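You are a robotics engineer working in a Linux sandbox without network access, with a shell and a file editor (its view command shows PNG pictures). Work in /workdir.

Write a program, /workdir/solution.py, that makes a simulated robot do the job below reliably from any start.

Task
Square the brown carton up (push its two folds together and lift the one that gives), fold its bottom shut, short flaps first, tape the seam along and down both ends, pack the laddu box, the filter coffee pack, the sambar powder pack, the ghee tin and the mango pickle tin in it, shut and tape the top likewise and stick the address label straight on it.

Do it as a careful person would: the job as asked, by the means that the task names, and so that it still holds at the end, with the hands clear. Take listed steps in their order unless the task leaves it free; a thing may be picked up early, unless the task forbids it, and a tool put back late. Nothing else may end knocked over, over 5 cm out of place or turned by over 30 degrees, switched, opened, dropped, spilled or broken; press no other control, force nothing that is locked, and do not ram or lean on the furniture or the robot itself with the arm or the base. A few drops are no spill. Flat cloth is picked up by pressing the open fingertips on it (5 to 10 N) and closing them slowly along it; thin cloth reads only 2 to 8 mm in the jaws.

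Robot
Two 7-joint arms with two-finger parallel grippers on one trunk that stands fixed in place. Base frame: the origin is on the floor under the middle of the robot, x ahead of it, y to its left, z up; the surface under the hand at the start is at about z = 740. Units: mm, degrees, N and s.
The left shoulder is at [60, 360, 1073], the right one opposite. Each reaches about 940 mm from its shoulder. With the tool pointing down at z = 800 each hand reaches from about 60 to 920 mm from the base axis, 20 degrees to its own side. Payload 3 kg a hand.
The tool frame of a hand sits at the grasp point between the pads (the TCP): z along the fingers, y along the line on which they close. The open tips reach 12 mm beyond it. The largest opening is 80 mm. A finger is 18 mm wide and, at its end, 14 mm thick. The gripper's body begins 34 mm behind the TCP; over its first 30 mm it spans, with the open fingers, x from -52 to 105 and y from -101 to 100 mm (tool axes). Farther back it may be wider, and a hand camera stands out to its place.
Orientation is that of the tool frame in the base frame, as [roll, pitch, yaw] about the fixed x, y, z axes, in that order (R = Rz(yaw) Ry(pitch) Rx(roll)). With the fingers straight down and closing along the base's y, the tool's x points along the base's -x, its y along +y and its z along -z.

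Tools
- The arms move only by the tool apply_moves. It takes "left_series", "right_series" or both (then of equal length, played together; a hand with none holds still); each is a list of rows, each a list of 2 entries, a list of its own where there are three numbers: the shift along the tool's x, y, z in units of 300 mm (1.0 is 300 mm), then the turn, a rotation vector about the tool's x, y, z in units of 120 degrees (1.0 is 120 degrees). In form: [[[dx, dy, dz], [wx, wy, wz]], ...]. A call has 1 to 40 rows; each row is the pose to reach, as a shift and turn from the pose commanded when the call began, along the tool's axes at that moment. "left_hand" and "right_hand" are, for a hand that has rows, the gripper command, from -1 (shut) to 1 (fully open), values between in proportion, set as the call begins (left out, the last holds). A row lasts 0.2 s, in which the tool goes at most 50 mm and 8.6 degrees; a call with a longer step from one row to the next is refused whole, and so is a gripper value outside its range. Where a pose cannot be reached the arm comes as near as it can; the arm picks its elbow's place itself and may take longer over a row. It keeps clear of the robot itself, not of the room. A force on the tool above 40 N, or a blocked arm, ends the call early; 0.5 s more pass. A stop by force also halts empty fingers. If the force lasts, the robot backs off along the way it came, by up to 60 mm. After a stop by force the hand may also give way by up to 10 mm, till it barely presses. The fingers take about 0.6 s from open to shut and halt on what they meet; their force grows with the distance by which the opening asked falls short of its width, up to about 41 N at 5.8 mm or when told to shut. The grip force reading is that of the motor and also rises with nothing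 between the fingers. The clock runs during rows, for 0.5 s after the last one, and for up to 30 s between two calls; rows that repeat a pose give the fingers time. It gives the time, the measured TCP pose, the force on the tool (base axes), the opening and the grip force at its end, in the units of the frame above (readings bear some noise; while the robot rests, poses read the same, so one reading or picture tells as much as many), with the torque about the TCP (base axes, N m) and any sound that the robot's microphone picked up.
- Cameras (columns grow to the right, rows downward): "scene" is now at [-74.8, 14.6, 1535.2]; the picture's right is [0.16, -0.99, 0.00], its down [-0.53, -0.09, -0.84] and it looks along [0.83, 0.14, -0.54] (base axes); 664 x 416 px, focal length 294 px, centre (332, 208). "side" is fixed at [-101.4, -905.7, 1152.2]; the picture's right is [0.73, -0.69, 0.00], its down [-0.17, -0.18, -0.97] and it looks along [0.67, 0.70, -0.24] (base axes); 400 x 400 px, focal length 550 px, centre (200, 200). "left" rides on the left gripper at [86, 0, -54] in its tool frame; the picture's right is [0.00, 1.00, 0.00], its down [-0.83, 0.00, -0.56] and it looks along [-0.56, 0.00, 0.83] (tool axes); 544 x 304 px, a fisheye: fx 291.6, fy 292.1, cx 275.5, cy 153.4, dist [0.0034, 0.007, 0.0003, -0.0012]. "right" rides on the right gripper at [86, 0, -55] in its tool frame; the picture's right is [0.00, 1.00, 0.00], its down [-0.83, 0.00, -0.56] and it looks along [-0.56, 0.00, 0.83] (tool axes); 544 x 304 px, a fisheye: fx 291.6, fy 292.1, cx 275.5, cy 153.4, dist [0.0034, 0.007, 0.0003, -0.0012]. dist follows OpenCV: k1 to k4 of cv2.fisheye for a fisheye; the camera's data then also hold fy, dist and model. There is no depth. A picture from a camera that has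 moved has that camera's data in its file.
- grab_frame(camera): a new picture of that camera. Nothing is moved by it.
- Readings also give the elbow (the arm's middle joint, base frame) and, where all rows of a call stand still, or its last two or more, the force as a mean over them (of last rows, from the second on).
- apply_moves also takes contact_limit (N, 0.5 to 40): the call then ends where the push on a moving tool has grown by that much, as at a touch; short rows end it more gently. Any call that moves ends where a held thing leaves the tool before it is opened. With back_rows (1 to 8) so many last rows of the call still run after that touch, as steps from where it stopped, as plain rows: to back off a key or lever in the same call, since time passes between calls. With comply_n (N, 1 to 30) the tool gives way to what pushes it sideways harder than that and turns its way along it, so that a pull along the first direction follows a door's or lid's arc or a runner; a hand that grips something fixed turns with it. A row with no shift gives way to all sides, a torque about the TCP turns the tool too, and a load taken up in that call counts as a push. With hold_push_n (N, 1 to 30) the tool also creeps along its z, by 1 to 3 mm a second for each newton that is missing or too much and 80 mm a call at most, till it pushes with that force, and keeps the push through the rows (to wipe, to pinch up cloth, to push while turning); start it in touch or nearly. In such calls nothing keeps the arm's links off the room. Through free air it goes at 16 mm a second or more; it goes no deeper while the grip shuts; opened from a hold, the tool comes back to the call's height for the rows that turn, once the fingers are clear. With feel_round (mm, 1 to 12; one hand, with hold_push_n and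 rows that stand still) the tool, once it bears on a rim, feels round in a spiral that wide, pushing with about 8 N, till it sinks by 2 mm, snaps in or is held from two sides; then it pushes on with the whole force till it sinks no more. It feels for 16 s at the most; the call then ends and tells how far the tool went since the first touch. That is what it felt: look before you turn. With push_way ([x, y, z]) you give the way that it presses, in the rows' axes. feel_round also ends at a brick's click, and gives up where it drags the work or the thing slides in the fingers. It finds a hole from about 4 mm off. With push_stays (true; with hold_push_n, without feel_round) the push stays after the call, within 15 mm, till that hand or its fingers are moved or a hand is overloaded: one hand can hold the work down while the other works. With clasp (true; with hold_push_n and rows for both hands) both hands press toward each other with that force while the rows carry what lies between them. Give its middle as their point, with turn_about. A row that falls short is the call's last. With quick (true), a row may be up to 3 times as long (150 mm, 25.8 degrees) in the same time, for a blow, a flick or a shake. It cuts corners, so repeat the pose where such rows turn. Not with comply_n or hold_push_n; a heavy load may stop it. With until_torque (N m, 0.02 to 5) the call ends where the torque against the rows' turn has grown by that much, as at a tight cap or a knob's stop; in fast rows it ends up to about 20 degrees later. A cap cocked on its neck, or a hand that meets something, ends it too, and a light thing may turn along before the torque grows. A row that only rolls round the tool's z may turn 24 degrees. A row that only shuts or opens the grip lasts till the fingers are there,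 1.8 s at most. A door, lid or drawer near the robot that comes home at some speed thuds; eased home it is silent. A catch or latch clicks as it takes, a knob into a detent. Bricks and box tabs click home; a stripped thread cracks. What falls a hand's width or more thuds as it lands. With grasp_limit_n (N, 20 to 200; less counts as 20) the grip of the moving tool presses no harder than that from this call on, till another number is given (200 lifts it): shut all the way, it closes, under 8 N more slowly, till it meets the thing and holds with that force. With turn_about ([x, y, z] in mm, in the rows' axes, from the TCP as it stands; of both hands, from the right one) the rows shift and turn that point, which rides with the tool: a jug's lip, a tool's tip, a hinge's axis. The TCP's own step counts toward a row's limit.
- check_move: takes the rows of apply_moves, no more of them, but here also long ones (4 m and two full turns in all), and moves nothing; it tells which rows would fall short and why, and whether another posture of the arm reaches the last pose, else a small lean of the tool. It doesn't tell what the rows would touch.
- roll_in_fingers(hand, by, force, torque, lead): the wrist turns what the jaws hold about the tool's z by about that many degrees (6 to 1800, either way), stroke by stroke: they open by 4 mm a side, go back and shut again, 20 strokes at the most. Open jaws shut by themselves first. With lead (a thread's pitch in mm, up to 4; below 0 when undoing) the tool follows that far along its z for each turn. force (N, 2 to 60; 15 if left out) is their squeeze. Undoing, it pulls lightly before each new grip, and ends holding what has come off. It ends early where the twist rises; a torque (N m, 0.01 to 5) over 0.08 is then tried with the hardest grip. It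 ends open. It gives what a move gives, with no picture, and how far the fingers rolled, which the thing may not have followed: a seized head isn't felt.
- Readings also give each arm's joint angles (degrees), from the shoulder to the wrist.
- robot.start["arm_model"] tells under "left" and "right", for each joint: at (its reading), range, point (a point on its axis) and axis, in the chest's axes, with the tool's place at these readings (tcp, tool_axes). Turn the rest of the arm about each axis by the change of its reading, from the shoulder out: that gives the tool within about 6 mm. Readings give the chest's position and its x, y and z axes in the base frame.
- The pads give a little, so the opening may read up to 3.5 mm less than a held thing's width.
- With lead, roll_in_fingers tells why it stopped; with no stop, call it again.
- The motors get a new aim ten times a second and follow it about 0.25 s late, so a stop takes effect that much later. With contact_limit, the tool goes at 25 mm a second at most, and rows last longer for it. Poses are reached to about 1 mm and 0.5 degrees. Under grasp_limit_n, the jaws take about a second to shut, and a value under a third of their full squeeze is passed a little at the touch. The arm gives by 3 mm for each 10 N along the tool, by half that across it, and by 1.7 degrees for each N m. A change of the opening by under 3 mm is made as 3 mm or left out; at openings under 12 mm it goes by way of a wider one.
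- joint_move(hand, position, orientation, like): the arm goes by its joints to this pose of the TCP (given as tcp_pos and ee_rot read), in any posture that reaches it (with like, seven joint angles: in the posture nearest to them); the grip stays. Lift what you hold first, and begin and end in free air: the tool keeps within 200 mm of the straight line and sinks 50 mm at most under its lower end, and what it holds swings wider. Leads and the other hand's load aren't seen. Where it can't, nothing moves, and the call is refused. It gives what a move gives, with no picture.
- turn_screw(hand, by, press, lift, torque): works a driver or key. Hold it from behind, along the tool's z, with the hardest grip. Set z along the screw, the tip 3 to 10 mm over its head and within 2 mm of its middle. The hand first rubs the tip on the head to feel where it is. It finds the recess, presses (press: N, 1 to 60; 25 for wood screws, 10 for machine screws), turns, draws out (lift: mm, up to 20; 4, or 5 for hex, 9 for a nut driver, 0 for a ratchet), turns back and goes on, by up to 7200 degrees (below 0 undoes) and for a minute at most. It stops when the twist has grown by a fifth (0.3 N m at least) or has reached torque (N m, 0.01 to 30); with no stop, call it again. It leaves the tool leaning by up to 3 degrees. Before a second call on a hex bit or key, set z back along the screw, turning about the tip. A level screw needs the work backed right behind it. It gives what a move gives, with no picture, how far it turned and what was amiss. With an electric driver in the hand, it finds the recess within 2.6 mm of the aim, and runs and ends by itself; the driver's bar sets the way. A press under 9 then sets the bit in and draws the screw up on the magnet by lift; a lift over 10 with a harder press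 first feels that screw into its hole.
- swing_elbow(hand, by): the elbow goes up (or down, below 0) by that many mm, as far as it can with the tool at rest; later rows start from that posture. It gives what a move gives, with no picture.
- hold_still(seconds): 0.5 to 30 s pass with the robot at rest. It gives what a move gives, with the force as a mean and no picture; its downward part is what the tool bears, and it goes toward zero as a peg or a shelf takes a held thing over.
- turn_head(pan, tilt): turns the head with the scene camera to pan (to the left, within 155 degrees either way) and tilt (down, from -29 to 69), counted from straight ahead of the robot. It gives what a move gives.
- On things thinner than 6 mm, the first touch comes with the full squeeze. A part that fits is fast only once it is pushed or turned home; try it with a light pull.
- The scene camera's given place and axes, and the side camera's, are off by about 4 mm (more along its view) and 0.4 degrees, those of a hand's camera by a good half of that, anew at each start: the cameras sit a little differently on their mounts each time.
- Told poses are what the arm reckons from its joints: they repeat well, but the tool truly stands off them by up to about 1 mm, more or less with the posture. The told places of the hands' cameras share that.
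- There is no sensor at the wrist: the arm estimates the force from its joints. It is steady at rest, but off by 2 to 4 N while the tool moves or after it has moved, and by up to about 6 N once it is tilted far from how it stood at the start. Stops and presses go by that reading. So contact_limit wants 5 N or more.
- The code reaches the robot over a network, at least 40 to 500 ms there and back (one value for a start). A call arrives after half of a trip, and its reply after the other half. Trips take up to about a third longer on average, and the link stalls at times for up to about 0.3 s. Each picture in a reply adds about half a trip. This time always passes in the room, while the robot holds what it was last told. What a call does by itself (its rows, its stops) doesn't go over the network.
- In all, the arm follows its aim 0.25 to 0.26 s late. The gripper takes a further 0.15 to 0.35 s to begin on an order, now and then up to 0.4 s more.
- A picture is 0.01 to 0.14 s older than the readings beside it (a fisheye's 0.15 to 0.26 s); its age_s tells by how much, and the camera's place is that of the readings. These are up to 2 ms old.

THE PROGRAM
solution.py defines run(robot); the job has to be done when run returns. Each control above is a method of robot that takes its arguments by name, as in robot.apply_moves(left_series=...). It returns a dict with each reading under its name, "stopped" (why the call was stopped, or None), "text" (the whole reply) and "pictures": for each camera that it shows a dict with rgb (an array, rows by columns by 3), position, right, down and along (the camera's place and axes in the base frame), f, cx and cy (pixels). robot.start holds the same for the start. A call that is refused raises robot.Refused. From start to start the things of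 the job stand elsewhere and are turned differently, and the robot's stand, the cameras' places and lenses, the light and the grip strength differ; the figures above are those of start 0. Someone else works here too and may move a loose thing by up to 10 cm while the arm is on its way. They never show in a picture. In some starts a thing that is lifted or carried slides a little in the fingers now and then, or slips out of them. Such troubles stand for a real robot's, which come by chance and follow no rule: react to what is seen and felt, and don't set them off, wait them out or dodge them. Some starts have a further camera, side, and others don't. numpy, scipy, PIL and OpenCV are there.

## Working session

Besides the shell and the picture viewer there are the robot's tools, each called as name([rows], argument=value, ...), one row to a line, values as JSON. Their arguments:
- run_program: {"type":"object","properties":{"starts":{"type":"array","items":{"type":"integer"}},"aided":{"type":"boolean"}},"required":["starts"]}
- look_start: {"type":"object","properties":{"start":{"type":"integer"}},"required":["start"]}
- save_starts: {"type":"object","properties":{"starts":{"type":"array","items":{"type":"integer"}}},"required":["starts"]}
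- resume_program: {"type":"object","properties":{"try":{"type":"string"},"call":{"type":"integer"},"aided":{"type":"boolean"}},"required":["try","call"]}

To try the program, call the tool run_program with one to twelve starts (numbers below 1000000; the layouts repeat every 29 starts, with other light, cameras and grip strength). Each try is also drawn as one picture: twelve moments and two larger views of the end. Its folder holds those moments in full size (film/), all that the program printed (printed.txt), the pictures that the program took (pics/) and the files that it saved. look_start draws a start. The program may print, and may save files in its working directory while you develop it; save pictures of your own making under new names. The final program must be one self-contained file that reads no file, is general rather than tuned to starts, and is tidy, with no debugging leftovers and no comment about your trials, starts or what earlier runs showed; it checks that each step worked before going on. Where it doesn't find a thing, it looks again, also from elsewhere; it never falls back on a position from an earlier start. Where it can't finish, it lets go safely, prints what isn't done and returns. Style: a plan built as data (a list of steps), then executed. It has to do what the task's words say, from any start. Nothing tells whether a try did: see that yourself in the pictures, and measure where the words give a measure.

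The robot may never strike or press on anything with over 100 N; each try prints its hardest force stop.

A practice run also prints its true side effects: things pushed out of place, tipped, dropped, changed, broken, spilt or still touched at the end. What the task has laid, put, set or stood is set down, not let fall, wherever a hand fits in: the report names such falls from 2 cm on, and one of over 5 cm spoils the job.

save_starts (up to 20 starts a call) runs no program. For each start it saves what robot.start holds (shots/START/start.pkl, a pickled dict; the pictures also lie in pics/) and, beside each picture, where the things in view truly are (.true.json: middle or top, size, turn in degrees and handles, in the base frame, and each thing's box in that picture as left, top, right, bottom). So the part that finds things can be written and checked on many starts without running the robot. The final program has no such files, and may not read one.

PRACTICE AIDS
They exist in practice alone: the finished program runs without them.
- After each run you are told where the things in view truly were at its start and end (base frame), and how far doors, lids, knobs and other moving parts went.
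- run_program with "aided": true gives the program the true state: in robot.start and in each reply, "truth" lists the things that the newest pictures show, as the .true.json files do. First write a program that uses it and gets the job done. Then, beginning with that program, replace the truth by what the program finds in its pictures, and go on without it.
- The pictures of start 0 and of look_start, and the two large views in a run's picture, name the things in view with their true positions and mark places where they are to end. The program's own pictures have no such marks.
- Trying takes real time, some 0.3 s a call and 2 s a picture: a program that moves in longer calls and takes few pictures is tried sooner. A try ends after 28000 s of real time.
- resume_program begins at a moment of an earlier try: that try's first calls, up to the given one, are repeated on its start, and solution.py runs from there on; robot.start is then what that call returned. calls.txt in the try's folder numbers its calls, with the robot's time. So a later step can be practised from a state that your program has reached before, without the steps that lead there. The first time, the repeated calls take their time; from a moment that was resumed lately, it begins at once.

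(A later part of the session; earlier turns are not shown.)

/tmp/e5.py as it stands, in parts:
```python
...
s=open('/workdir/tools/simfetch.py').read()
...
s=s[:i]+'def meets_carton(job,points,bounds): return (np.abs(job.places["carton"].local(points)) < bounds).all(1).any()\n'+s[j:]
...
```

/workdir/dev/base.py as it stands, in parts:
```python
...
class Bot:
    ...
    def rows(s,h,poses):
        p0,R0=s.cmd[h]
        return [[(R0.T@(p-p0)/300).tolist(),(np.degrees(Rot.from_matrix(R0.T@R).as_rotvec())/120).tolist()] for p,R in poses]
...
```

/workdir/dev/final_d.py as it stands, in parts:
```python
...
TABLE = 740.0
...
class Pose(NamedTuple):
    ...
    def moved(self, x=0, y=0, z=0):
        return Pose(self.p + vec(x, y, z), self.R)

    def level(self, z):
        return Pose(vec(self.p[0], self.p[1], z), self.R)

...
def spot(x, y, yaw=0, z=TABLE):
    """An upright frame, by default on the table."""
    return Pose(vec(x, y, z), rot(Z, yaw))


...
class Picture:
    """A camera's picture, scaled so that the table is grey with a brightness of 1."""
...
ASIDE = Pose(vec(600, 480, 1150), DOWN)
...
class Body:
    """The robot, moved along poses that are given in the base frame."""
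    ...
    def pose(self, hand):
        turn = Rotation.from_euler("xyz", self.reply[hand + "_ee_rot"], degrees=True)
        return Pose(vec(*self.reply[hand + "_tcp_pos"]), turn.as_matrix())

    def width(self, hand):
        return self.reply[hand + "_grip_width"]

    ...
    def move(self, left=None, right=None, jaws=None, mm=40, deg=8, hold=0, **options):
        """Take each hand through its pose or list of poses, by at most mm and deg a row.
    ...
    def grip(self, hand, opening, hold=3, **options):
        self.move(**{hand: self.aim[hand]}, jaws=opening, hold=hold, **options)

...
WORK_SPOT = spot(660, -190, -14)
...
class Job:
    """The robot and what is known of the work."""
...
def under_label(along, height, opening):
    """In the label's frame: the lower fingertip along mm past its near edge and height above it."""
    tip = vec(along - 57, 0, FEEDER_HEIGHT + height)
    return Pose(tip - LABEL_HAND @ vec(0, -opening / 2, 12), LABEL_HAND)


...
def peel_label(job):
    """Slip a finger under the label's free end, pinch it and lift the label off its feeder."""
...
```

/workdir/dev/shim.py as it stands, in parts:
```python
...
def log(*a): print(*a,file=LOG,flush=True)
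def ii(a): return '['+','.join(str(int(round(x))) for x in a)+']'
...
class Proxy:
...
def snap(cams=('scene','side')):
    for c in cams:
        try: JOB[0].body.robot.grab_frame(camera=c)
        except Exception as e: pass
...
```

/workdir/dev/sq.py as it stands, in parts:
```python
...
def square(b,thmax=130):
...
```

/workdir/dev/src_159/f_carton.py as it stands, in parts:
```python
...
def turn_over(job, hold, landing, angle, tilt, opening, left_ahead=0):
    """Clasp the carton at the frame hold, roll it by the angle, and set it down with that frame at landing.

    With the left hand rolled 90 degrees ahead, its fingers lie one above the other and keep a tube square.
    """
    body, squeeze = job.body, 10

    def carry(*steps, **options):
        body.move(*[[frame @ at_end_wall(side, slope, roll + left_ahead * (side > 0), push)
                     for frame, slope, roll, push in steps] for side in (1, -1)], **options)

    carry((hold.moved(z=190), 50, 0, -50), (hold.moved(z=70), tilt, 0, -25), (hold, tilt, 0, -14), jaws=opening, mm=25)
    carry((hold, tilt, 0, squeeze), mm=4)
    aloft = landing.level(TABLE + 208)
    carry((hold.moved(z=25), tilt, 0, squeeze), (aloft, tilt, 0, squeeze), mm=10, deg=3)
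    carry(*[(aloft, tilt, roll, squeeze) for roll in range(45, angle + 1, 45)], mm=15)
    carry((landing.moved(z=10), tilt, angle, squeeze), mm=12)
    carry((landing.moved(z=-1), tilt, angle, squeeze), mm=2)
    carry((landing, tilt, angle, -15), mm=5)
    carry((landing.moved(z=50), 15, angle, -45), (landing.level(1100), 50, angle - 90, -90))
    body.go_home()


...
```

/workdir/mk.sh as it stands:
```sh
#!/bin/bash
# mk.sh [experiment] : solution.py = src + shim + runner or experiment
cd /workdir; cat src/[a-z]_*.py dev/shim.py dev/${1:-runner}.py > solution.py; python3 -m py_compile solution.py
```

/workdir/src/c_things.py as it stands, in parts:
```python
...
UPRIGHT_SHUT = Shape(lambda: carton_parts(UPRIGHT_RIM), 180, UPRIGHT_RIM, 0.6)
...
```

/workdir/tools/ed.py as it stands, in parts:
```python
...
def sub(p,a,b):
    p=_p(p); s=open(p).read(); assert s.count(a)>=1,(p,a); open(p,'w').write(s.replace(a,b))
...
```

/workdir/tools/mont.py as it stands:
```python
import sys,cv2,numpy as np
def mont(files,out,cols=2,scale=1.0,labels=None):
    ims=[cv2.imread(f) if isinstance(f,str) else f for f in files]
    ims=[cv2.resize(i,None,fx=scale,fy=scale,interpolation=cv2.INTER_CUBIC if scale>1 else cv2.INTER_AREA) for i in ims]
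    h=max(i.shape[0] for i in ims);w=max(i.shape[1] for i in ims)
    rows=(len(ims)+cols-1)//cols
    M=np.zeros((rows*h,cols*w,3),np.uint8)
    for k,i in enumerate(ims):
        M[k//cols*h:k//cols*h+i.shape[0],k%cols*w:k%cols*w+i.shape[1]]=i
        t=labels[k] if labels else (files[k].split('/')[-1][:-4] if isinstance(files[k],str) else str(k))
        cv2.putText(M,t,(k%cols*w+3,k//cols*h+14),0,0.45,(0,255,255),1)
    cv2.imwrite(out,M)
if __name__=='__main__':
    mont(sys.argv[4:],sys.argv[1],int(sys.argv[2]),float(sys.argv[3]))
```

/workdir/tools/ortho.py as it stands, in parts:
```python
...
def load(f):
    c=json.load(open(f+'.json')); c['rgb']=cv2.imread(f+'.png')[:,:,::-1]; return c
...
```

```bash
cd /workdir; python3 - <<'E'
exec(open('tools/ed.py').read())
sub('f_','''    With the left hand rolled 90 degrees ahead, its fingers lie one above the other and keep a tube square.
    """''','''    It rolls over the work spot, where its flaps swing clear of the label's feeder.
    With the left hand rolled 90 degrees ahead, its fingers lie one above the other and keep a tube square.
    """''')
sub('f_','aloft = landing.level(TABLE + 208)\n    carry((hold.moved(z=25), tilt, 0, squeeze), (aloft, tilt, 0, squeeze), mm=10, deg=3)\n    carry(*[(aloft, tilt',
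 'pivot = Pose(WORK_SPOT.p, landing.R).level(TABLE + 208)\n    carry((hold.moved(z=25), tilt, 0, squeeze), (pivot, tilt, 0, squeeze), mm=10, deg=3)\n    carry(*[(pivot, tilt')
E
grep -n "pivot" src/f_carton.py; cat runs/160_start2102/calls.txt | tail -50 | tr '\n' ';'; echo; cat runs/159_start2094/printed.txt; cat src/j_label.py; grep -h "address label middle" -o runs/160_start2102/*.txt | head -1
```

```text
135:    pivot = Pose(WORK_SPOT.p, landing.R).level(TABLE + 208)
136:    carry((hold.moved(z=25), tilt, 0, squeeze), (pivot, tilt, 0, squeeze), mm=10, deg=3)
137:    carry(*[(pivot, tilt, roll, squeeze) for roll in range(45, angle + 1, 45)], mm=15)
356 829.7 s apply_moves;357 832.6 s joint_move;358 834.5 s joint_move;359 836.9 s apply_moves;360 837.2 s grab_frame;361 837.5 s grab_frame;362 841.6 s apply_moves;363 843.1 s apply_moves;364 845.9 s apply_moves;365 849.0 s apply_moves;366 849.2 s grab_frame;367 849.5 s grab_frame;368 852.8 s apply_moves;369 855.6 s apply_moves;370 855.8 s grab_frame;371 859.8 s apply_moves;372 862.3 s apply_moves;373 865.6 s apply_moves;374 866.7 s apply_moves;375 868.2 s apply_moves;376 874.3 s apply_moves;377 875.8 s apply_moves;378 876.0 s grab_frame;379 880.0 s apply_moves;380 887.5 s apply_moves;381 891.6 s apply_moves;382 894.9 s apply_moves;383 897.6 s apply_moves;384 900.4 s apply_moves;385 903.3 s apply_moves;386 906.1 s apply_moves;387 908.1 s joint_move;388 911.7 s joint_move;389 913.4 s apply_moves;390 913.6 s grab_frame;391 913.9 s grab_frame;392 915.0 s apply_moves;393 915.2 s grab_frame;394 915.5 s grab_frame;395 919.5 s apply_moves;396 928.2 s apply_moves;397 936.9 s apply_moves;398 938.4 s apply_moves;399 940.1 s apply_moves;400 942.6 s joint_move;401 944.3 s joint_move;402 946.8 s apply_moves;403 947.0 s grab_frame;404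 947.3 s grab_frame;405 949.9 s apply_moves;
Trouble in 'pack the sambar powder pack': the fingers do not get round the sambar powder pack
The carton is packed, taped and labelled.

# --------------------------------------------------------------------- label

LABEL_HAND = axes(rot(Y, 55) @ X, Y)
LABEL_ASIDE = -32


def under_label(along, height, opening):
    """In the label's frame: the lower fingertip along mm past its near edge and height above it."""
    tip = vec(along - 57, 0, FEEDER_HEIGHT + height)
    return Pose(tip - LABEL_HAND @ vec(0, -opening / 2, 12), LABEL_HAND)


def clear_lane(job):
    """Push the carton to the left until the hand has room behind the label."""
    frame = sight_carton(job, UPRIGHT_SHUT).frame
    label = job.places["address label"]
    corners = label.local(frame.at(block((-79, 79), (-114,), (0,))))
    distance = (75 - corners[:, 1].min()) / cos(frame.yaw - label.yaw)
    if distance > 0:
        shove(job, distance)


def peel_label(job):
    """Slip a finger under the label's free end, pinch it and lift the label off its feeder."""
    body = job.body
    body.move(left=ASIDE)
    label = sight(job, "address label", [LABEL],
                  lambda frame: {"right": viewing(frame.at(vec(0, 0, FEEDER_HEIGHT)), 230, 0, 42)}).frame
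    body.move(right=label @ under_label(-15, 110, 40), jaws=40)
    body.move(right=label @ under_label(-15, -20, 40), mm=15)
    body.move(right=[label @ under_label(12, -20, 40), label @ under_label(14, 2, 40)], mm=4)
    body.move(right=label @ under_label(18, 8, 16), jaws=16, mm=3)
    held = under_label(23, 12, 0)
    body.move(right=label @ held, jaws=0, mm=2, hold=3)
    body.move(right=[label @ held.moved(*shift) for shift in ((0, 0, 25), (-20, 0, 60), (-40, 0, 120))], mm=5)
    body.move(right=label @ held.moved(-40, 0, 200), mm=20)
    if fit([body.picture("right")], LABEL, label).match > LABEL.least_match:
        raise Trouble("the label has stayed on its feeder")


def sight_stuck_label(job):
    """The frames of the carton and of the label on its top."""
    found = sight_carton(job, UPRIGHT_SHUT)
    label = fit(found.pictures, STUCK_LABEL, found.frame @ spot(LABEL_ASIDE, 0, 90, 0))
    note('label', found.frame.local(label.frame.p), wrap(label.frame.yaw - found.frame.yaw, 180), label.match)
    if label.match < STUCK_LABEL.least_match:
        raise Trouble("the label is not on the carton")
    return found.frame, label.frame


def stick_label(job):
    """Lay the label lengthwise on the near half of the top; the left hand pins it while the right one lets go."""
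    body = job.body
    clear_lane(job)
    top = sight_carton(job, UPRIGHT_SHUT).frame.moved(z=STUCK_LABEL.height)
    peel_label(job)

    def laying(y, height):
        return top @ Pose(vec(LABEL_ASIDE, y, height), rot(Z, 90) @ LABEL_HAND)

    def pinning(y, height):
        return top @ holding_down(LABEL_ASIDE, y, height, 55)

    body.move(right=laying(11, 140), mm=20)
    body.move(right=[laying(*step) for step in ((11, 94), (-2, 83), (-17, 70), (-33, 48), (-41, 32))], mm=4)
    body.move(left=[pinning(150, 150), pinning(54, 35)], jaws=30)
    body.move(left=[pinning(42, 8), pinning(42, -9)], mm=4)
    body.grip("right", 10)
    body.move(right=laying(-70, 30), mm=3)
    body.move(right=[laying(-130, 70), laying(-130, 150)], mm=15)
    body.move(left=[pinning(42, 30), pinning(100, 170)], mm=20)
    body.go_home()
    sight_stuck_label(job)


def press_label(job):
    """Dab the label down all over, and see that it lies straight."""
    body = job.body
    _, label = sight_stuck_label(job)
    turn = rot(Z, wrap(label.yaw - 90, 180) + 90) @ DOWN
    dabs = [Pose(label.at(vec(x, 0, STUCK_LABEL.height + 12)), turn) for x in (0, 24, 46, -24, -46)]
    body.move(left=ASIDE, right=dabs[0].moved(z=60), jaws={"right": 34})
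    body.move(right=[dab.moved(z=z) for dab in dabs for z in (12, 2, -4, -4, 12)], mm=5)
    body.move(right=dabs[-1].moved(z=200))
    body.go_home()
    carton, label = sight_stuck_label(job)
    body.move(**HOME, jaws=80)
    if abs(wrap(label.yaw - carton.yaw, 90)) > 6:
        raise Trouble("the label is not straight")
```

View /workdir/runs/160_start2102/film.png

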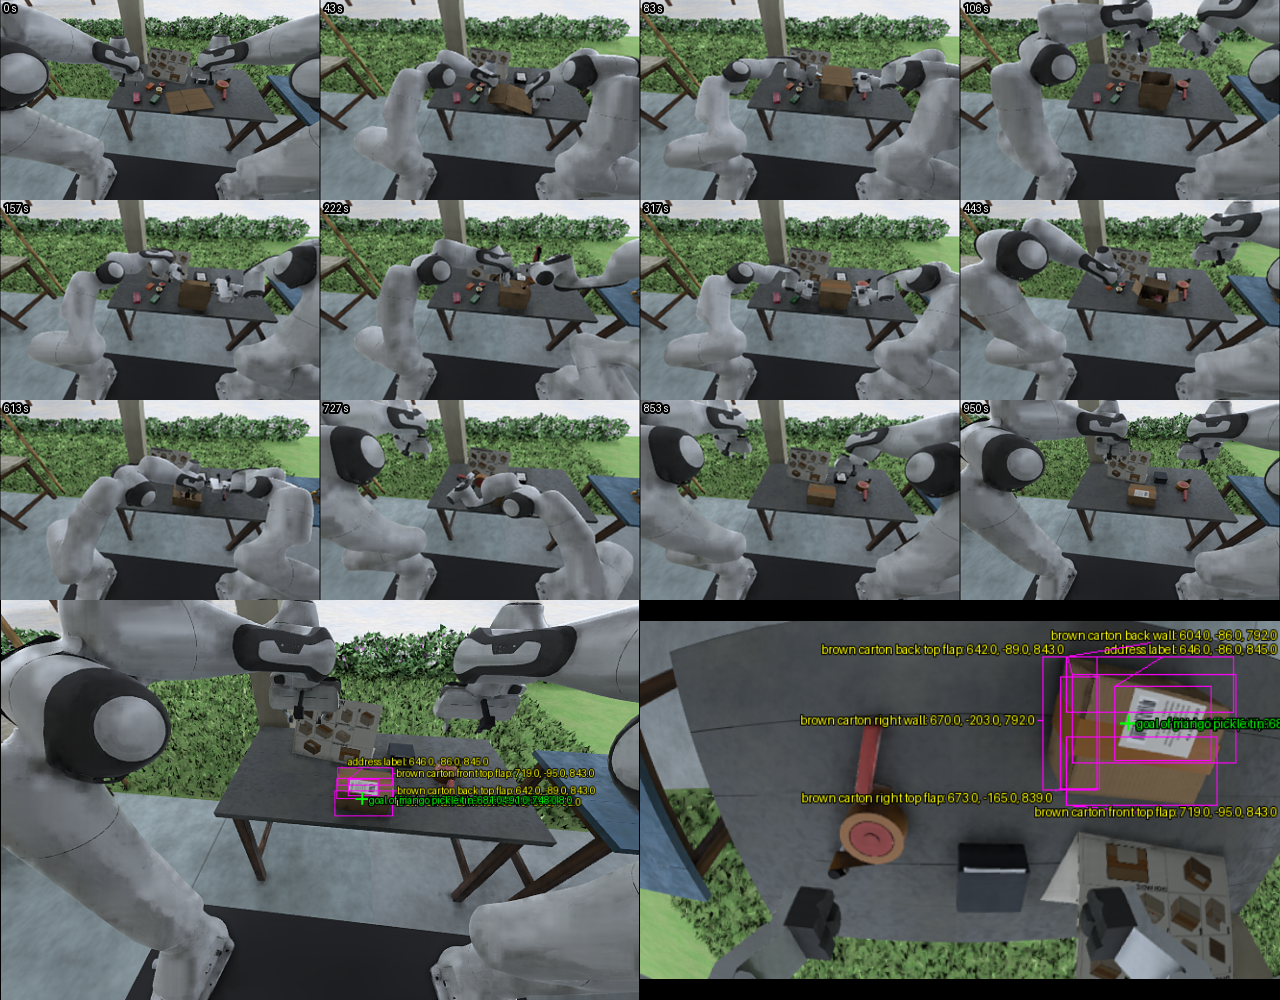

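```bash
cd /workdir; sed -n 325,362p runs/160_start2102/calls.txt | tr '\n' ';'; echo; grep -iv "apply_moves$\|grab_frame$\|joint_move$" runs/160_start2102/calls.txt runs/159_start2094/calls.txt runs/160_start2104/calls.txt | cut -c1-200; ls runs/160_start2102/pics | tail -32 | grep png | tr '\n' ' '; sed -n '/^def wipe_ends/,$p;/^def smooth/,$p' src/h_tape.py | head -5; grep -n "^def " src/h_tape.py src/g_flaps.py src/i_goods.py
```

```text
325 769.4 s apply_moves;326 771.9 s apply_moves;327 773.6 s joint_move;328 777.3 s joint_move;329 779.2 s apply_moves;330 779.4 s grab_frame;331 779.7 s grab_frame;332 783.1 s apply_moves;333 783.3 s grab_frame;334 783.6 s grab_frame;335 787.7 s apply_moves;336 790.2 s apply_moves;337 790.4 s grab_frame;338 790.7 s grab_frame;339 795.5 s apply_moves;340 798.2 s apply_moves;341 801.1 s apply_moves;342 804.1 s apply_moves;343 804.3 s grab_frame;344 804.6 s grab_frame;345 807.9 s apply_moves;346 810.0 s apply_moves;347 810.2 s grab_frame;348 813.5 s apply_moves;349 816.0 s apply_moves;350 819.4 s apply_moves;351 820.5 s apply_moves;352 821.7 s apply_moves;353 823.4 s apply_moves;354 824.3 s apply_moves;355 826.2 s apply_moves;356 829.7 s apply_moves;357 832.6 s joint_move;358 834.5 s joint_move;359 836.9 s apply_moves;360 837.2 s grab_frame;361 837.5 s grab_frame;362 841.6 s apply_moves;
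388_right.png 393_left.png 394_right.png 398_right.png 411_left.png 412_right.png 417_left.png 418_right.png 422_right.png 430_right.png 443_left.png 444_right.png 446_left.png 447_right.png 456_left.png 457_right.png src/h_tape.py:16:def rolling(y, height, pitch):
src/h_tape.py:22:def roll(body, rim, *steps, **options):
src/h_tape.py:26:def upending(job):
src/h_tape.py:34:def sight_gun(job, shapes):
src/h_tape.py:42:def handle_in_view(body):
src/h_tape.py:48:def take_gun(job):
src/h_tape.py:65:def lay_gun_down(job, place, turn):
src/h_tape.py:79:def hang_gun_back(job, place, hub_behind=False):
src/h_tape.py:106:def return_gun(job, clearance=UPTURNED_RIM + FLAP + 30):
src/h_tape.py:130:def depth_in_carton(job, points):
src/h_tape.py:135:def cramp(job, hand, pose):
src/h_tape.py:139:def on_butt(job, gun):
src/h_tape.py:146:def drag_gun(job, top, shift):
src/h_tape.py:156:def topple_gun(job, gun):
src/h_tape.py:162:def awkwardness(job, gun, place):
src/h_tape.py:168:def draw_gun(job, gun, place):
src/h_tape.py:182:def grip_butt(job, place):
src/h_tape.py:203:def fetch_gun(job, carton):
src/h_tape.py:220:def check_gun(body, rim, y):
src/h_tape.py:227:def roll_on_wall(body, rim, side, start, pitch):
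src/h_tape.py:239:def shows_tape(pictures, points):
src/h_tape.py:251:def bare_stretches(job, shape, height):
src/h_tape.py:267:def lay_tape(job, shape, height):
src/h_tape.py:297:def tape_seam(job, shape, height, place):
src/g_flaps.py:6:def on_short_flap(side, folded, out, turn, finger, gap=0):
src/g_flaps.py:12:def folding_short(folded, out, gap=0, beside=0):
src/g_flaps.py:18:def pinching_long(side, folded, back=0):
src/g_flaps.py:25:def holding_down(x, y, height, tilt=60):
src/g_flaps.py:33:def fold_upright_short_flaps(body, rim):
src/g_flaps.py:52:def fold_spread_short_flaps(body, rim):
src/g_flaps.py:70:def fold_long_flap(body, rim, side, rest):
src/g_flaps.py:86:def release_long_flap(body, rim, side):
src/g_flaps.py:91:def fold_shut(job, shape, shut, fold_short_flaps):
src/g_flaps.py:114:def hold_flaps_again(job, shape, height, place):
src/g_flaps.py:130:def spreading_short(spread, out, gap=0):
src/g_flaps.py:139:def spreading_long(spread, out, gap=0):
src/g_flaps.py:149:def spread_flaps(job):
src/g_flaps.py:171:def lift_short_flap(body, rim, side, spread):
src/g_flaps.py:183:def draw_carton(job, place):
src/g_flaps.py:201:def ready_top(job):
src/i_goods.py:17:def grip_on(good, lean):
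src/i_goods.py:22:def grip_at(good, frame, hand, lean):
src/i_goods.py:29:def way_to_take(good, frame):
src/i_goods.py:35:def is_in_reach(good, frame):
src/i_goods.py:39:def is_handy(good, frame):
src/i_goods.py:47:def way_out(job, pose):
src/i_goods.py:57:def sight_good(job, good):
src/i_goods.py:73:def drag_from_carton(job, good, shift):
src/i_goods.py:86:def get_at(job, good):
src/i_goods.py:109:def take(job, good):
src/i_goods.py:130:def set_down(job, hand, pose):
src/i_goods.py:139:def carry(job, hand, pose):
src/i_goods.py:145:def free_place(job, good):
src/i_goods.py:166:def park(job, good):
src/i_goods.py:178:def clear_work_area(job):
src/i_goods.py:187:def lies_packed(job, good, floor):
src/i_goods.py:196:def fell_into_place(job, good):
src/i_goods.py:205:def packing(good, floor, lean):
src/i_goods.py:212:def is_pushed_off(job, good):
src/i_goods.py:216:def pack(job, good):
```

```bash
cd /workdir; cat > dev/exp2102.py <<'E'
def raw_(f):
    c=json.load(open(f+'.json')); c['rgb']=cv2.imread(f+'.png')[:,:,::-1]; return c
def run(robot):
    job=Job(Proxy(robot)); JOB[0]=job; body=job.body
    R='/workdir/runs/160_start2102/pics/'
    body.grey.update(right=Picture(raw_(R+'005_right')).grey,left=Picture(raw_(R+'004_left')).grey)
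    job.places.update({'carton':spot(680,-92,-5),'address label':spot(946,-286,-2)}); job.shapes.update({'carton':UPRIGHT_SHUT})
    if CFG.get('split'):
        _m=Body.play
        def play(s,rows,options):
            if s.width('right')<4 and len(rows)>10 and 'right' in rows[0] and s.pose('right').p[0]>800 and s.pose('right').p[2]<850:
                for r in rows[:14]: _m(s,[r],options)
                snap(('right','scene'))
                return _m(s,rows[14:],options)
            return _m(s,rows,options)
        Body.play=play
    try: peel_label(job)
    except Trouble as t: log('TROUBLE',t)
    snap(('right','scene','side'))
E
echo '{"q":1}' > dev/cfg.json; ./mk.sh exp2102
```

```text
(no output)
```

resume_program(try="160_start2102", call=344, aided=true)

```text
start 2102: the program ran to its end; ended at 832 s after 14 calls; force stops 0; side effects: parcel label is still touched; picture: runs/162_start2102/film.png
truly, at the start (base frame, mm): brown carton middle [656.0, -82.0, 742.0], turned -74.0 degrees; laddu box middle [638.0, 293.0, 757.0], turned 16.0 degrees; brown carton inside top [614.0, -94.0, 818.0], turned -74.0 degrees; filter coffee pack middle [636.0, 132.0, 758.0], turned -25.0 degrees; sambar powder pack middle [809.0, 205.0, 755.0], turned -29.0 degrees; ghee tin middle [756.0, 110.0, 760.0], turned -92.0 degrees; mango pickle tin middle [831.0, 88.0, 760.0], turned -93.0 degrees; address label middle [946.0, -286.0, 815.0], turned -92.0 degrees; brown carton back bottom flap middle [612.0, -250.0, 751.0], turned to 0.0 degrees (shut 90.0, open 0.0); brown carton back wall middle [697.0, -226.0, 751.0], turned to 178.0 degrees (shut 90.0, open 0.0); brown carton front bottom flap middle [571.0, -106.0, 742.0], turned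 to 0.0 degrees (shut 90.0, open 0.0); brown carton left bottom flap middle [565.0, -71.0, 748.0], turned to 0.0 degrees (shut 90.0, open 0.0); brown carton left wall middle [647.0, -48.0, 748.0], turned to 2.0 degrees (shut 90.0, open 0.0); brown carton back top flap middle [783.0, -202.0, 751.0], turned to 0.0 degrees (shut 90.0, open 0.0); brown carton front top flap middle [742.0, -57.0, 742.0], turned to 0.0 degrees (shut 90.0, open 0.0); brown carton left top flap middle [729.0, -25.0, 748.0], turned to 0.0 degrees (shut 90.0, open 0.0)
truly, at the end (base frame, mm): brown carton middle [758.0, -95.0, 792.0], turned -95.0 degrees; laddu box middle [685.0, -135.0, 765.0], turned -4.0 degrees; brown carton inside top [682.0, -89.0, 748.0], turned -95.0 degrees; filter coffee pack middle [692.0, -50.0, 765.0], turned -5.0 degrees; sambar powder pack middle [692.0, -51.0, 798.0], turned -5.0 degrees; ghee tin middle [654.0, -131.0, 802.0], turned -81.0 degrees; mango pickle tin middle [712.0, -136.0, 802.0], turned -84.0 degrees; address label middle [887.0, -284.0, 990.0], turned -92.0 degrees; label feeder middle [972.0, -287.0, 777.0], turned -92.0 degrees; brown carton right top flap middle [675.0, -163.0, 839.0], turned to 90.0 degrees (shut 90.0, open 0.0); brown carton front top flap middle [720.0, -92.0, 843.0], turned to 90.3 degrees (shut 90.0, open 0.0); brown carton right wall middle [671.0, -201.0, 792.0], turned to 89.3 degrees (shut 90.0, open 0.0); red tape gun middle [832.0, -485.0, 769.0], turned -16.0 degrees; brown carton back top flap middle [643.0, -87.0, 843.0], turned to 90.3 degrees (shut 90.0, open 0.0); brown carton left top flap middle [688.0, -16.0, 839.0], turned to 90.0 degrees (shut 90.0, open 0.0); brown carton front bottom flap middle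 [720.0, -92.0, 742.0], turned to 90.0 degrees (shut 90.0, open 0.0)
truly, parts that move: brown carton back bottom flap turns from 90 (shut) to 0 (open) degrees: 0 at the start, 0 to 90.3 on the way, 90 at the end; brown carton back wall turns from 90 (shut) to 0 (open) degrees: 178 at the start, 45 to 178 on the way, 90.7 at the end; brown carton front bottom flap turns from 90 (shut) to 0 (open) degrees: 0 at the start, 0 to 90.3 on the way, 90 at the end; brown carton left bottom flap turns from 90 (shut) to 0 (open) degrees: 0 at the start, 0 to 137.9 on the way, 89.7 at the end; brown carton left wall turns from 90 (shut) to 0 (open) degrees: 2 at the start, 2 to 135 on the way, 89.3 at the end; brown carton back top flap turns from 90 (shut) to 0 (open) degrees: 0 at the start, -100.5 to 90.3 on the way, 90.3 at the end; brown carton front top flap turns from 90 (shut) to 0 (open) degrees: 0 at the start, -101.1 to 90.3 on the way, 90.3 at the end; brown carton left top flap turns from 90 (shut) to 0 (open) degrees: 0 at the start, -103.7 to 103.2 on the way, 90 at the end
```

```bash
cd /workdir; cp dev/final_d.py solution.py; cat runs/162_*/log.txt | cut -c1-260; ls runs/162_*/*.png
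```

```text
#1 L[600,481,1149] q[-7,-1,-6,108,0,73,-13] | C[758,-95,792]-5  
#2 R[885,-287,951] q[6,56,-1,53,-1,59,6] | C[758,-95,792]-5  
   see LABEL [942,-289] -2.3  m0.96 s1.00 err[-3.6 -2.9] -0.3 
#4 R[880,-288,948] w39.9 q[22,47,-20,83,20,18,88] | C[758,-95,792]-5  
#5 R[880,-287,818] q[18,61,-15,78,22,9,86] | C[758,-95,792]-5  
#6 R[909,-289,840] q[17,64,-17,68,21,15,88] | C[758,-95,792]-5  add[947,-286,823]-92 
#7 R[903,-288,838] w16.1 q[18,63,-17,71,21,14,88] | C[758,-95,792]-5  add[949,-287,826]-92 
#8 R[903,-288,842] e[1,-1,6]/1 F[0,2,4] w0.3 g36 q[18,62,-17,72,21,13,88] | C[758,-95,792]-5  add[935,-286,846]-92t55 
#9 R[861,-287,958] q[24,43,-21,89,20,16,87] | C[758,-95,792]-5  add[888,-284,911]-92t62 
#10 R[860,-286,1037] q[26,36,-25,88,17,24,89] | C[758,-95,792]-5  add[887,-284,990]-92t62 
runs/162_start2102/film.png
runs/162_start2102/p003_right.png
runs/162_start2102/p011_right.png
runs/162_start2102/p012_right.png
runs/162_start2102/p013_scene.png
runs/162_start2102/p014_side.png
```

```bash
cd /workdir; cat > dev/exp2102b.py <<'E'
def run(robot):
    job=Job(Proxy(robot)); JOB[0]=job; body=job.body
    log(robot.start['text'][:900])
    snap(('right','side','scene'))
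    r=body.robot.hold_still(seconds=0.5); log(ii(r['right_tcp_pos']),ii(r['right_force']),r['right_moment'],r['right_grip_width'])
    log([ (t['name'],t['centre'],t.get('tilt'),t.get('size')) for t in TR.values() if 'label' in t['name']])
    P=body.aim['right']
    for z in range(3,31,3):
        try: body.move(right=P.moved(z=z))
        except Trouble as t: log(t); break
    snap(('right',))
E
echo '{}' > dev/cfg.json; ./mk.sh exp2102b
```

```text
(no output)
```

resume_program(try="160_start2102", call=352, aided=true)

```text
start 2102: the program ran to its end; ended at 833 s after 15 calls; force stops 1, the hardest at 40 N; side effects: parcel label is still touched; picture: runs/163_start2102/film.png
truly, at the start (base frame, mm): brown carton middle [656.0, -82.0, 742.0], turned -74.0 degrees; laddu box middle [638.0, 293.0, 757.0], turned 16.0 degrees; brown carton inside top [614.0, -94.0, 818.0], turned -74.0 degrees; filter coffee pack middle [636.0, 132.0, 758.0], turned -25.0 degrees; sambar powder pack middle [809.0, 205.0, 755.0], turned -29.0 degrees; ghee tin middle [756.0, 110.0, 760.0], turned -92.0 degrees; mango pickle tin middle [831.0, 88.0, 760.0], turned -93.0 degrees; address label middle [946.0, -286.0, 815.0], turned -92.0 degrees; brown carton back bottom flap middle [612.0, -250.0, 751.0], turned to 0.0 degrees (shut 90.0, open 0.0); brown carton back wall middle [697.0, -226.0, 751.0], turned to 178.0 degrees (shut 90.0, open 0.0); brown carton front bottom flap middle [571.0, -106.0, 742.0], turned to 0.0 degrees (shut 90.0, open 0.0); brown carton left bottom flap middle [565.0, -71.0, 748.0], turned to 0.0 degrees (shut 90.0, open 0.0); brown carton left wall middle [647.0, -48.0, 748.0], turned to 2.0 degrees (shut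 90.0, open 0.0); brown carton back top flap middle [783.0, -202.0, 751.0], turned to 0.0 degrees (shut 90.0, open 0.0); brown carton front top flap middle [742.0, -57.0, 742.0], turned to 0.0 degrees (shut 90.0, open 0.0); brown carton left top flap middle [729.0, -25.0, 748.0], turned to 0.0 degrees (shut 90.0, open 0.0)
truly, at the end (base frame, mm): brown carton middle [758.0, -95.0, 792.0], turned -95.0 degrees; address label middle [948.0, -286.0, 845.0], turned -92.0 degrees; label feeder middle [972.0, -287.0, 777.0], turned -92.0 degrees; red tape gun middle [832.0, -485.0, 769.0], turned -16.0 degrees; brown carton right top flap middle [675.0, -163.0, 839.0], turned to 90.0 degrees (shut 90.0, open 0.0); brown carton front top flap middle [720.0, -92.0, 843.0], turned to 90.3 degrees (shut 90.0, open 0.0); brown carton back top flap middle [643.0, -87.0, 843.0], turned to 90.3 degrees (shut 90.0, open 0.0); brown carton left top flap middle [688.0, -16.0, 839.0], turned to 90.0 degrees (shut 90.0, open 0.0); leaflet middle [1036.0, 54.0, 873.0], turned -103.0 degrees; brown carton back wall middle [605.0, -83.0, 792.0], turned to 90.7 degrees (shut 90.0, open 0.0); brown carton left wall middle [691.0, 22.0, 792.0], turned to 89.3 degrees (shut 90.0, open 0.0)
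truly, parts that move: brown carton back bottom flap turns from 90 (shut) to 0 (open) degrees: 0 at the start, 0 to 0 on the way, 0 at the end; brown carton back wall turns from 90 (shut) to 0 (open) degrees: 178 at the start, 90.7 to 178 on the way, 90.7 at the end; brown carton front bottom flap turns from 90 (shut) to 0 (open) degrees: 0 at the start, 0 to 0 on the way, 0 at the end; brown carton left bottom flap turns from 90 (shut) to 0 (open) degrees: 0 at the start, 0 to 0 on the way, 0 at the end; brown carton left wall turns from 90 (shut) to 0 (open) degrees: 2 at the start, 2 to 89.3 on the way, 89.3 at the end; brown carton back top flap turns from 90 (shut) to 0 (open) degrees: 0 at the start, 0 to 90.3 on the way, 90.3 at the end; brown carton front top flap turns from 90 (shut) to 0 (open) degrees: 0 at the start, 0 to 90.3 on the way, 90.3 at the end; brown carton left top flap turns from 90 (shut) to 0 (open) degrees: 0 at the start, 0 to 90 on the way, 90 at the end
```

```bash
cd /workdir; cp dev/final_d.py solution.py; cat runs/163_*/log.txt | cut -c1-260; python3 tools/mont.py v/a.png 2 1.4 runs/163_*/p0*.png
```

```text
clock: 821.7
left_tcp_pos: [600.0, 479.9, 1150.4]
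left_ee_rot: [180.0, -0.1, -179.9]
left_force: [2.7, 1.2, -0.3]
left_mean force: [2.01, 0.94, -0.36]
left_moment: [-0.14, 0.24, -0.1]
left_grip_width: 59.8
left_gripper_force: 0.1
left_joint angles: [-6.8, -1.5, -5.6, 108.5, -0.1, 73.1, -12.3]
left_elbow: [131.9, 376.9, 1391.1]
right_tcp_pos: [904.6, -287.4, 842.1]
right_ee_rot: [143.9, -0.1, 87.9]
right_force: [-2.7, 0.9, 0.9]
right_mean force: [2.86, 0.7, 8.04]
right_moment: [0.13, -0.17, -0.01]
right_grip_width: 0.3
right_gripper_force: 36.0
right_joint angles: [17.6, 62.4, -16.3, 70.9, 21.4, 13.2, 87.2]
right_elbow: [368.9, -286.1, 1148.9]
right joints allow a turn about the tool's z of: [40.0, -340.0]
chest position: [-0.1, 0.2, 1073.0]
chest axes: [[1.0, 0.0, 0.0], [0.0, 1.0, 0.0], [0.0, 0.0, 1.0]]
head pan, tilt: [6.4, 46.0]
stops so far: 1, the hardest at 40 N
stopped in row 3 (ri
[905,-288,842] [-3,1,1] [0.15, -0.18, 0.04] 0.3
[('address label', [951.0, -286.0, 831.0], 0, [76.0, 114.0, 0.0]), ('label feeder', [972.0, -287.0, 777.0], 0, [120.0, 118.0, 75.0])]
#5 R[904,-287,845] | C[758,-95,792]-5  
#6 R[904,-287,847] | C[758,-95,792]-5  add[951,-286,833]-92t8 
#7 R[904,-287,851] | C[758,-95,792]-5  add[950,-286,835]-92t13 
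#8 R[904,-288,854] | C[758,-95,792]-5  add[950,-286,836]-92t18 
#9 R[904,-287,857] | C[758,-95,792]-5  add[950,-286,838]-92t22 
#10 R[904,-288,859] | C[758,-95,792]-5  add[950,-287,839]-92t23 
#11 R[904,-288,862] | C[758,-95,792]-5  add[949,-287,841]-92t25 
#12 R[904,-288,865] | C[758,-95,792]-5  add[949,-287,842]-92t27 
#13 R[904,-288,869] | C[758,-95,792]-5  add[948,-287,844]-92t29 
#14 R[904,-288,872] | C[758,-95,792]-5  add[948,-286,845]-92t32 
```

View /workdir/v/a.png

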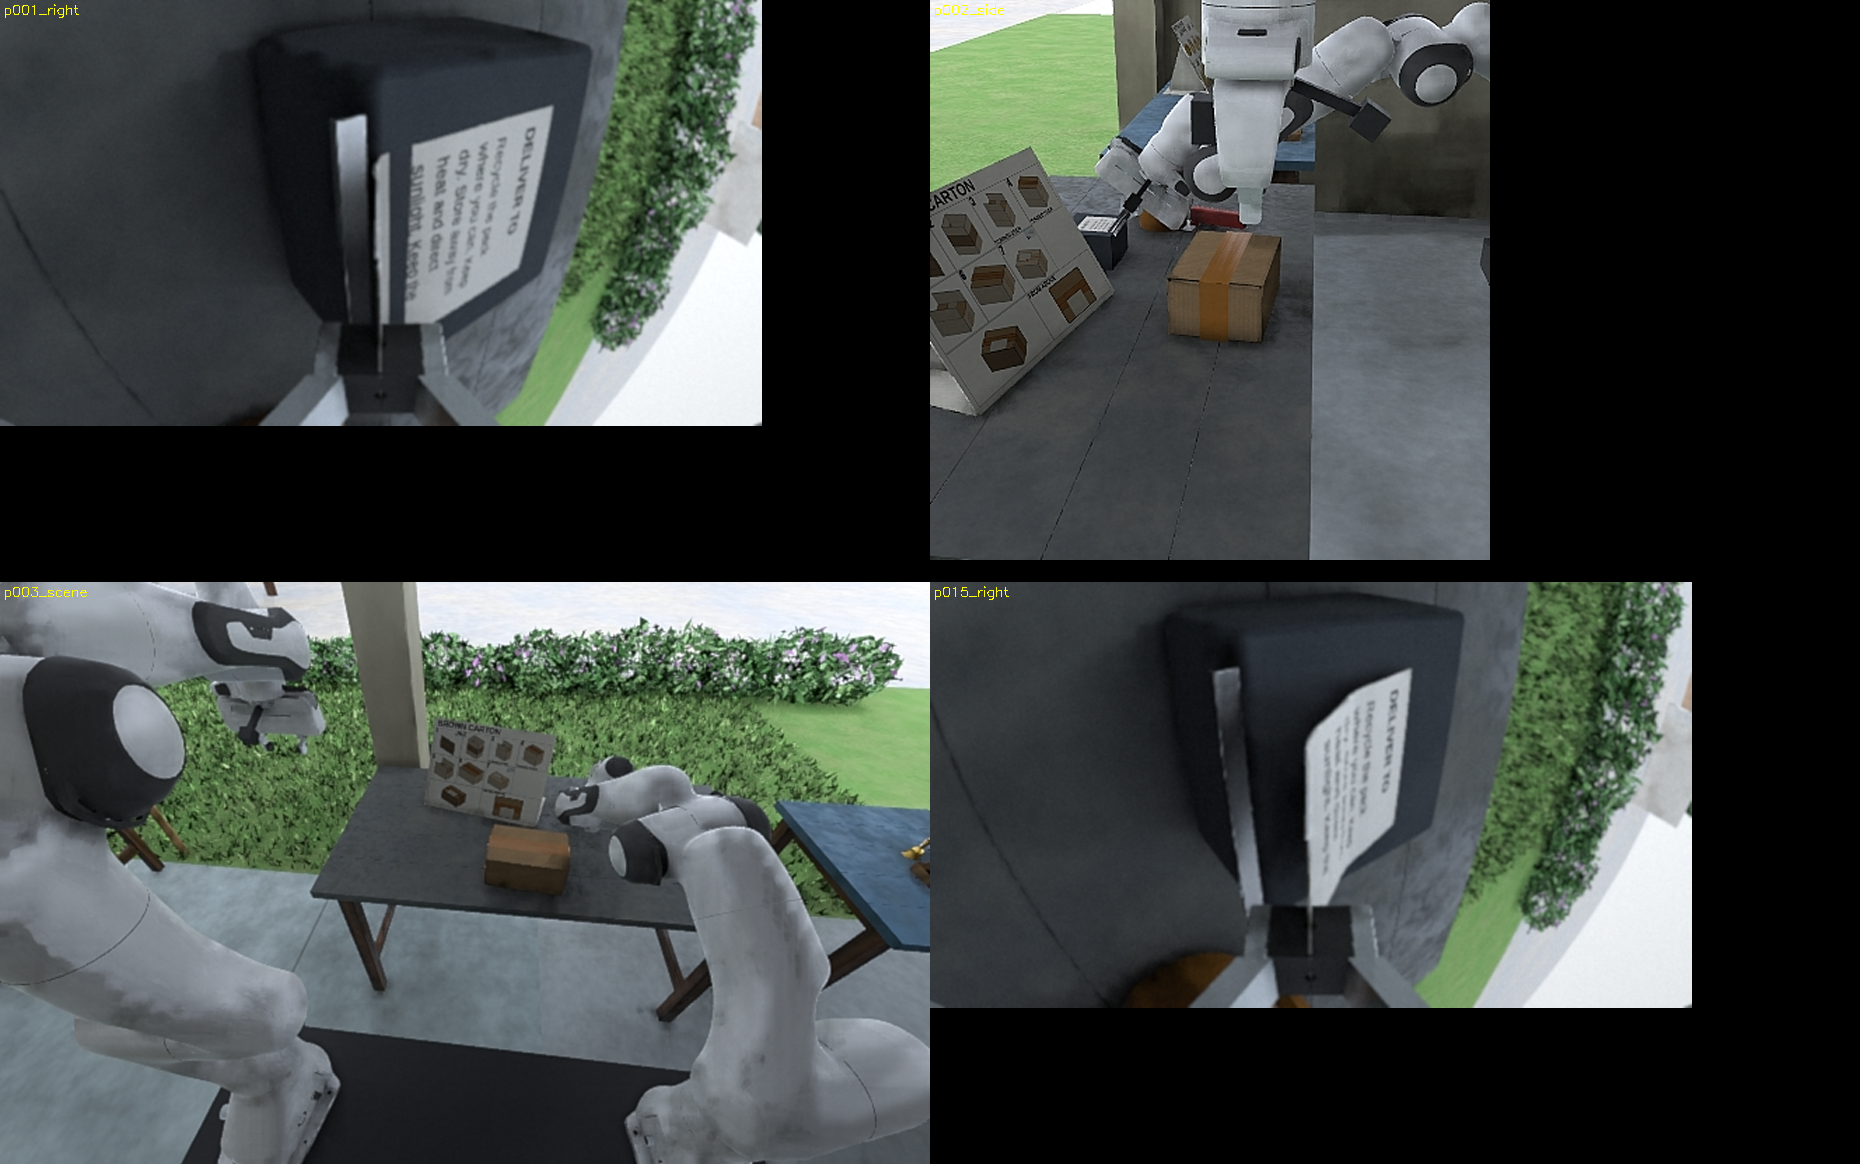

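```bash
cd /workdir; cat > dev/exp2102c.py <<'E'
def run(robot):
    job=Job(Proxy(robot)); JOB[0]=job; body=job.body
    body.move(left=ASIDE)
    true=spot(946,-286,-2)
    body.move(right=true @ under_label(-15, 110, 40), jaws=40)
    for mid,held in CFG['v']:
      for err in CFG['errs']:
        label=true@spot(err,0,0,0); log('--',mid,held,err)
        try:
            body.move(right=label @ under_label(-15, -20, 40), jaws=40, mm=15)
            body.move(right=[label @ under_label(12, -20, 40), label @ under_label(14, 2, 40)], mm=4)
            body.move(right=label @ under_label(*mid, 16), jaws=16, mm=3)
            body.move(right=label @ under_label(*held,0), jaws=0, mm=2, hold=6)
        except Trouble as t: log('STOP')
        if CFG.get('pics'): snap(('right',))
        body.grip('right',16); body.move(right=label @ under_label(-15, 0, 16), mm=5)
E
echo '{"v":[[[18,8],[23,12]],[[19,11],[24,17]]],"errs":[-5,0,4],"pics":1}' > dev/cfg.json; ./mk.sh exp2102c
```

```text
(no output)
```

resume_program(try="160_start2102", call=344, aided=true)

```text
start 2102: the program ran to its end; ended at 887 s after 43 calls; force stops 0; side effects: parcel label is still touched; picture: runs/164_start2102/film.png
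truly, at the start (base frame, mm): brown carton middle [656.0, -82.0, 742.0], turned -74.0 degrees; laddu box middle [638.0, 293.0, 757.0], turned 16.0 degrees; brown carton inside top [614.0, -94.0, 818.0], turned -74.0 degrees; filter coffee pack middle [636.0, 132.0, 758.0], turned -25.0 degrees; sambar powder pack middle [809.0, 205.0, 755.0], turned -29.0 degrees; ghee tin middle [756.0, 110.0, 760.0], turned -92.0 degrees; mango pickle tin middle [831.0, 88.0, 760.0], turned -93.0 degrees; address label middle [946.0, -286.0, 815.0], turned -92.0 degrees; brown carton back bottom flap middle [612.0, -250.0, 751.0], turned to 0.0 degrees (shut 90.0, open 0.0); brown carton back wall middle [697.0, -226.0, 751.0], turned to 178.0 degrees (shut 90.0, open 0.0); brown carton front bottom flap middle [571.0, -106.0, 742.0], turned to 0.0 degrees (shut 90.0, open 0.0); brown carton left bottom flap middle [565.0, -71.0, 748.0], turned to 0.0 degrees (shut 90.0, open 0.0); brown carton left wall middle [647.0, -48.0, 748.0], turned to 2.0 degrees (shut 90.0, open 0.0); brown carton back top flap middle [783.0, -202.0, 751.0], turned to 0.0 degrees (shut 90.0, open 0.0); brown carton front top flap middle [742.0, -57.0, 742.0], turned to 0.0 degrees (shut 90.0, open 0.0); brown carton left top flap middle [729.0, -25.0, 748.0], turned to 0.0 degrees (shut 90.0, open 0.0)
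truly, at the end (base frame, mm): brown carton middle [758.0, -95.0, 792.0], turned -95.0 degrees; address label middle [914.0, -283.0, 824.0], turned -90.0 degrees; label feeder middle [971.0, -287.0, 777.0], turned -92.0 degrees; red tape gun middle [832.0, -485.0, 769.0], turned -16.0 degrees; brown carton right top flap middle [675.0, -163.0, 839.0], turned to 90.0 degrees (shut 90.0, open 0.0); brown carton front top flap middle [720.0, -92.0, 843.0], turned to 90.3 degrees (shut 90.0, open 0.0); brown carton back top flap middle [643.0, -87.0, 843.0], turned to 90.3 degrees (shut 90.0, open 0.0); brown carton left top flap middle [688.0, -16.0, 839.0], turned to 90.0 degrees (shut 90.0, open 0.0); brown carton back wall middle [605.0, -83.0, 792.0], turned to 90.7 degrees (shut 90.0, open 0.0); brown carton left wall middle [691.0, 22.0, 792.0], turned to 89.3 degrees (shut 90.0, open 0.0); leaflet middle [1036.0, 54.0, 873.0], turned -103.0 degrees
truly, parts that move: brown carton back bottom flap turns from 90 (shut) to 0 (open) degrees: 0 at the start, 0 to 0 on the way, 0 at the end; brown carton back wall turns from 90 (shut) to 0 (open) degrees: 178 at the start, 90.7 to 178 on the way, 90.7 at the end; brown carton front bottom flap turns from 90 (shut) to 0 (open) degrees: 0 at the start, 0 to 0 on the way, 0 at the end; brown carton left bottom flap turns from 90 (shut) to 0 (open) degrees: 0 at the start, 0 to 0 on the way, 0 at the end; brown carton left wall turns from 90 (shut) to 0 (open) degrees: 2 at the start, 2 to 89.3 on the way, 89.3 at the end; brown carton back top flap turns from 90 (shut) to 0 (open) degrees: 0 at the start, 0 to 90.3 on the way, 90.3 at the end; brown carton front top flap turns from 90 (shut) to 0 (open) degrees: 0 at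 the start, 0 to 90.3 on the way, 90.3 at the end; brown carton left top flap turns from 90 (shut) to 0 (open) degrees: 0 at the start, 0 to 90 on the way, 90 at the end
```

```bash
cd /workdir; cp dev/final_d.py solution.py; cat runs/164_*/log.txt | sed 's/C\[[-0-9,]*\][-0-9]* *//' | cut -c1-150; python3 tools/mont.py v/a.png 3 1 runs/164_*/p0*.png
```

```text
#1 L[601,480,1149] | 
#2 R[884,-284,948] w39.9 | 
-- [18, 8] [23, 12] -5
#3 R[879,-284,817] w39.9 | 
#4 R[908,-285,839] | add[947,-286,822]-92 
#5 R[902,-285,838] w16.1 | add[952,-287,825]-92t9 
#6 R[906,-286,843] e[5,-1,6]/2 F[12,0,4] w1.0 g36 | add[956,-287,829]-92 
#8 R[907,-285,845] e[7,-1,8]/3 w16.1 | add[954,-287,828]-92t2 
#9 R[869,-284,830] | add[950,-286,815]-92 
-- [18, 8] [23, 12] 0
#10 R[884,-284,817] w40.2 | 
#11 R[913,-285,839] | add[951,-287,823]-92t7 
#12 R[907,-285,838] w16.1 | add[952,-287,827]-92t13 
#13 R[906,-285,839] F[1,2,4] w0.3 g36 | add[929,-285,850]-92t66 
#15 R[906,-285,838] w16.4 | add[950,-286,827]-93t16 
#16 R[874,-283,830] | add[948,-286,816]-93t1 
-- [18, 8] [23, 12] 4
#17 R[888,-284,817] w40.2 | 
#18 R[917,-286,839] | add[949,-286,825]-93t9 
#19 R[911,-285,838] w16.4 | add[950,-286,828]-93t15 
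#20 R[909,-286,838] w0.3 g35 | add[950,-286,832]-92t5 
#22 R[909,-286,838] w16.4 | add[946,-286,829]-92t9 
#23 R[878,-284,830] | add[941,-286,815]-93t2 
-- [19, 11] [24, 17] -5
#24 R[879,-284,817] w40.2 | 
#25 R[908,-285,839] | add[942,-286,825]-93t9 
#26 R[903,-285,841] w16.4 | add[944,-286,830]-93t16 
#27 R[902,-285,842] w0.3 g35 | add[944,-286,834]-92t9 
#29 R[902,-285,842] w16.4 | add[940,-285,831]-92t13 
#30 R[869,-284,830] | add[914,-284,823]-91t7 
-- [19, 11] [24, 17] 0
#31 R[884,-284,817] w40.2 | add[913,-284,813]-91t5 
#32 R[913,-285,839] | add[924,-283,827]-90t37 
#33 R[908,-285,841] w16.4 | add[927,-283,830]-90t49 
#34 R[907,-284,846] e[1,1,4]/1 F[-2,2,5] w10.8 g36 | add[919,-282,833]-91t53 
#36 R[908,-284,845] e[1,1,3]/1 w15.7 | add[932,-283,834]-92t21 
#37 R[875,-284,830] | add[920,-283,824]-90t7 
-- [19, 11] [24, 17] 4
#38 R[889,-285,817] w39.9 | add[920,-283,813]-90t4 
#39 R[917,-286,839] | add[927,-282,829]-90t43 
#40 R[912,-285,844] e[1,0,3]/1 w12.9 | add[930,-283,832]-92t54 stopped in row 2 (right hand): the held thing left the tool; the commanded pose is now 
STOP
#42 R[912,-285,843] w16.4 | add[930,-283,831]-92t49 
#43 R[878,-284,829] | add[914,-283,824]-90t9 
```

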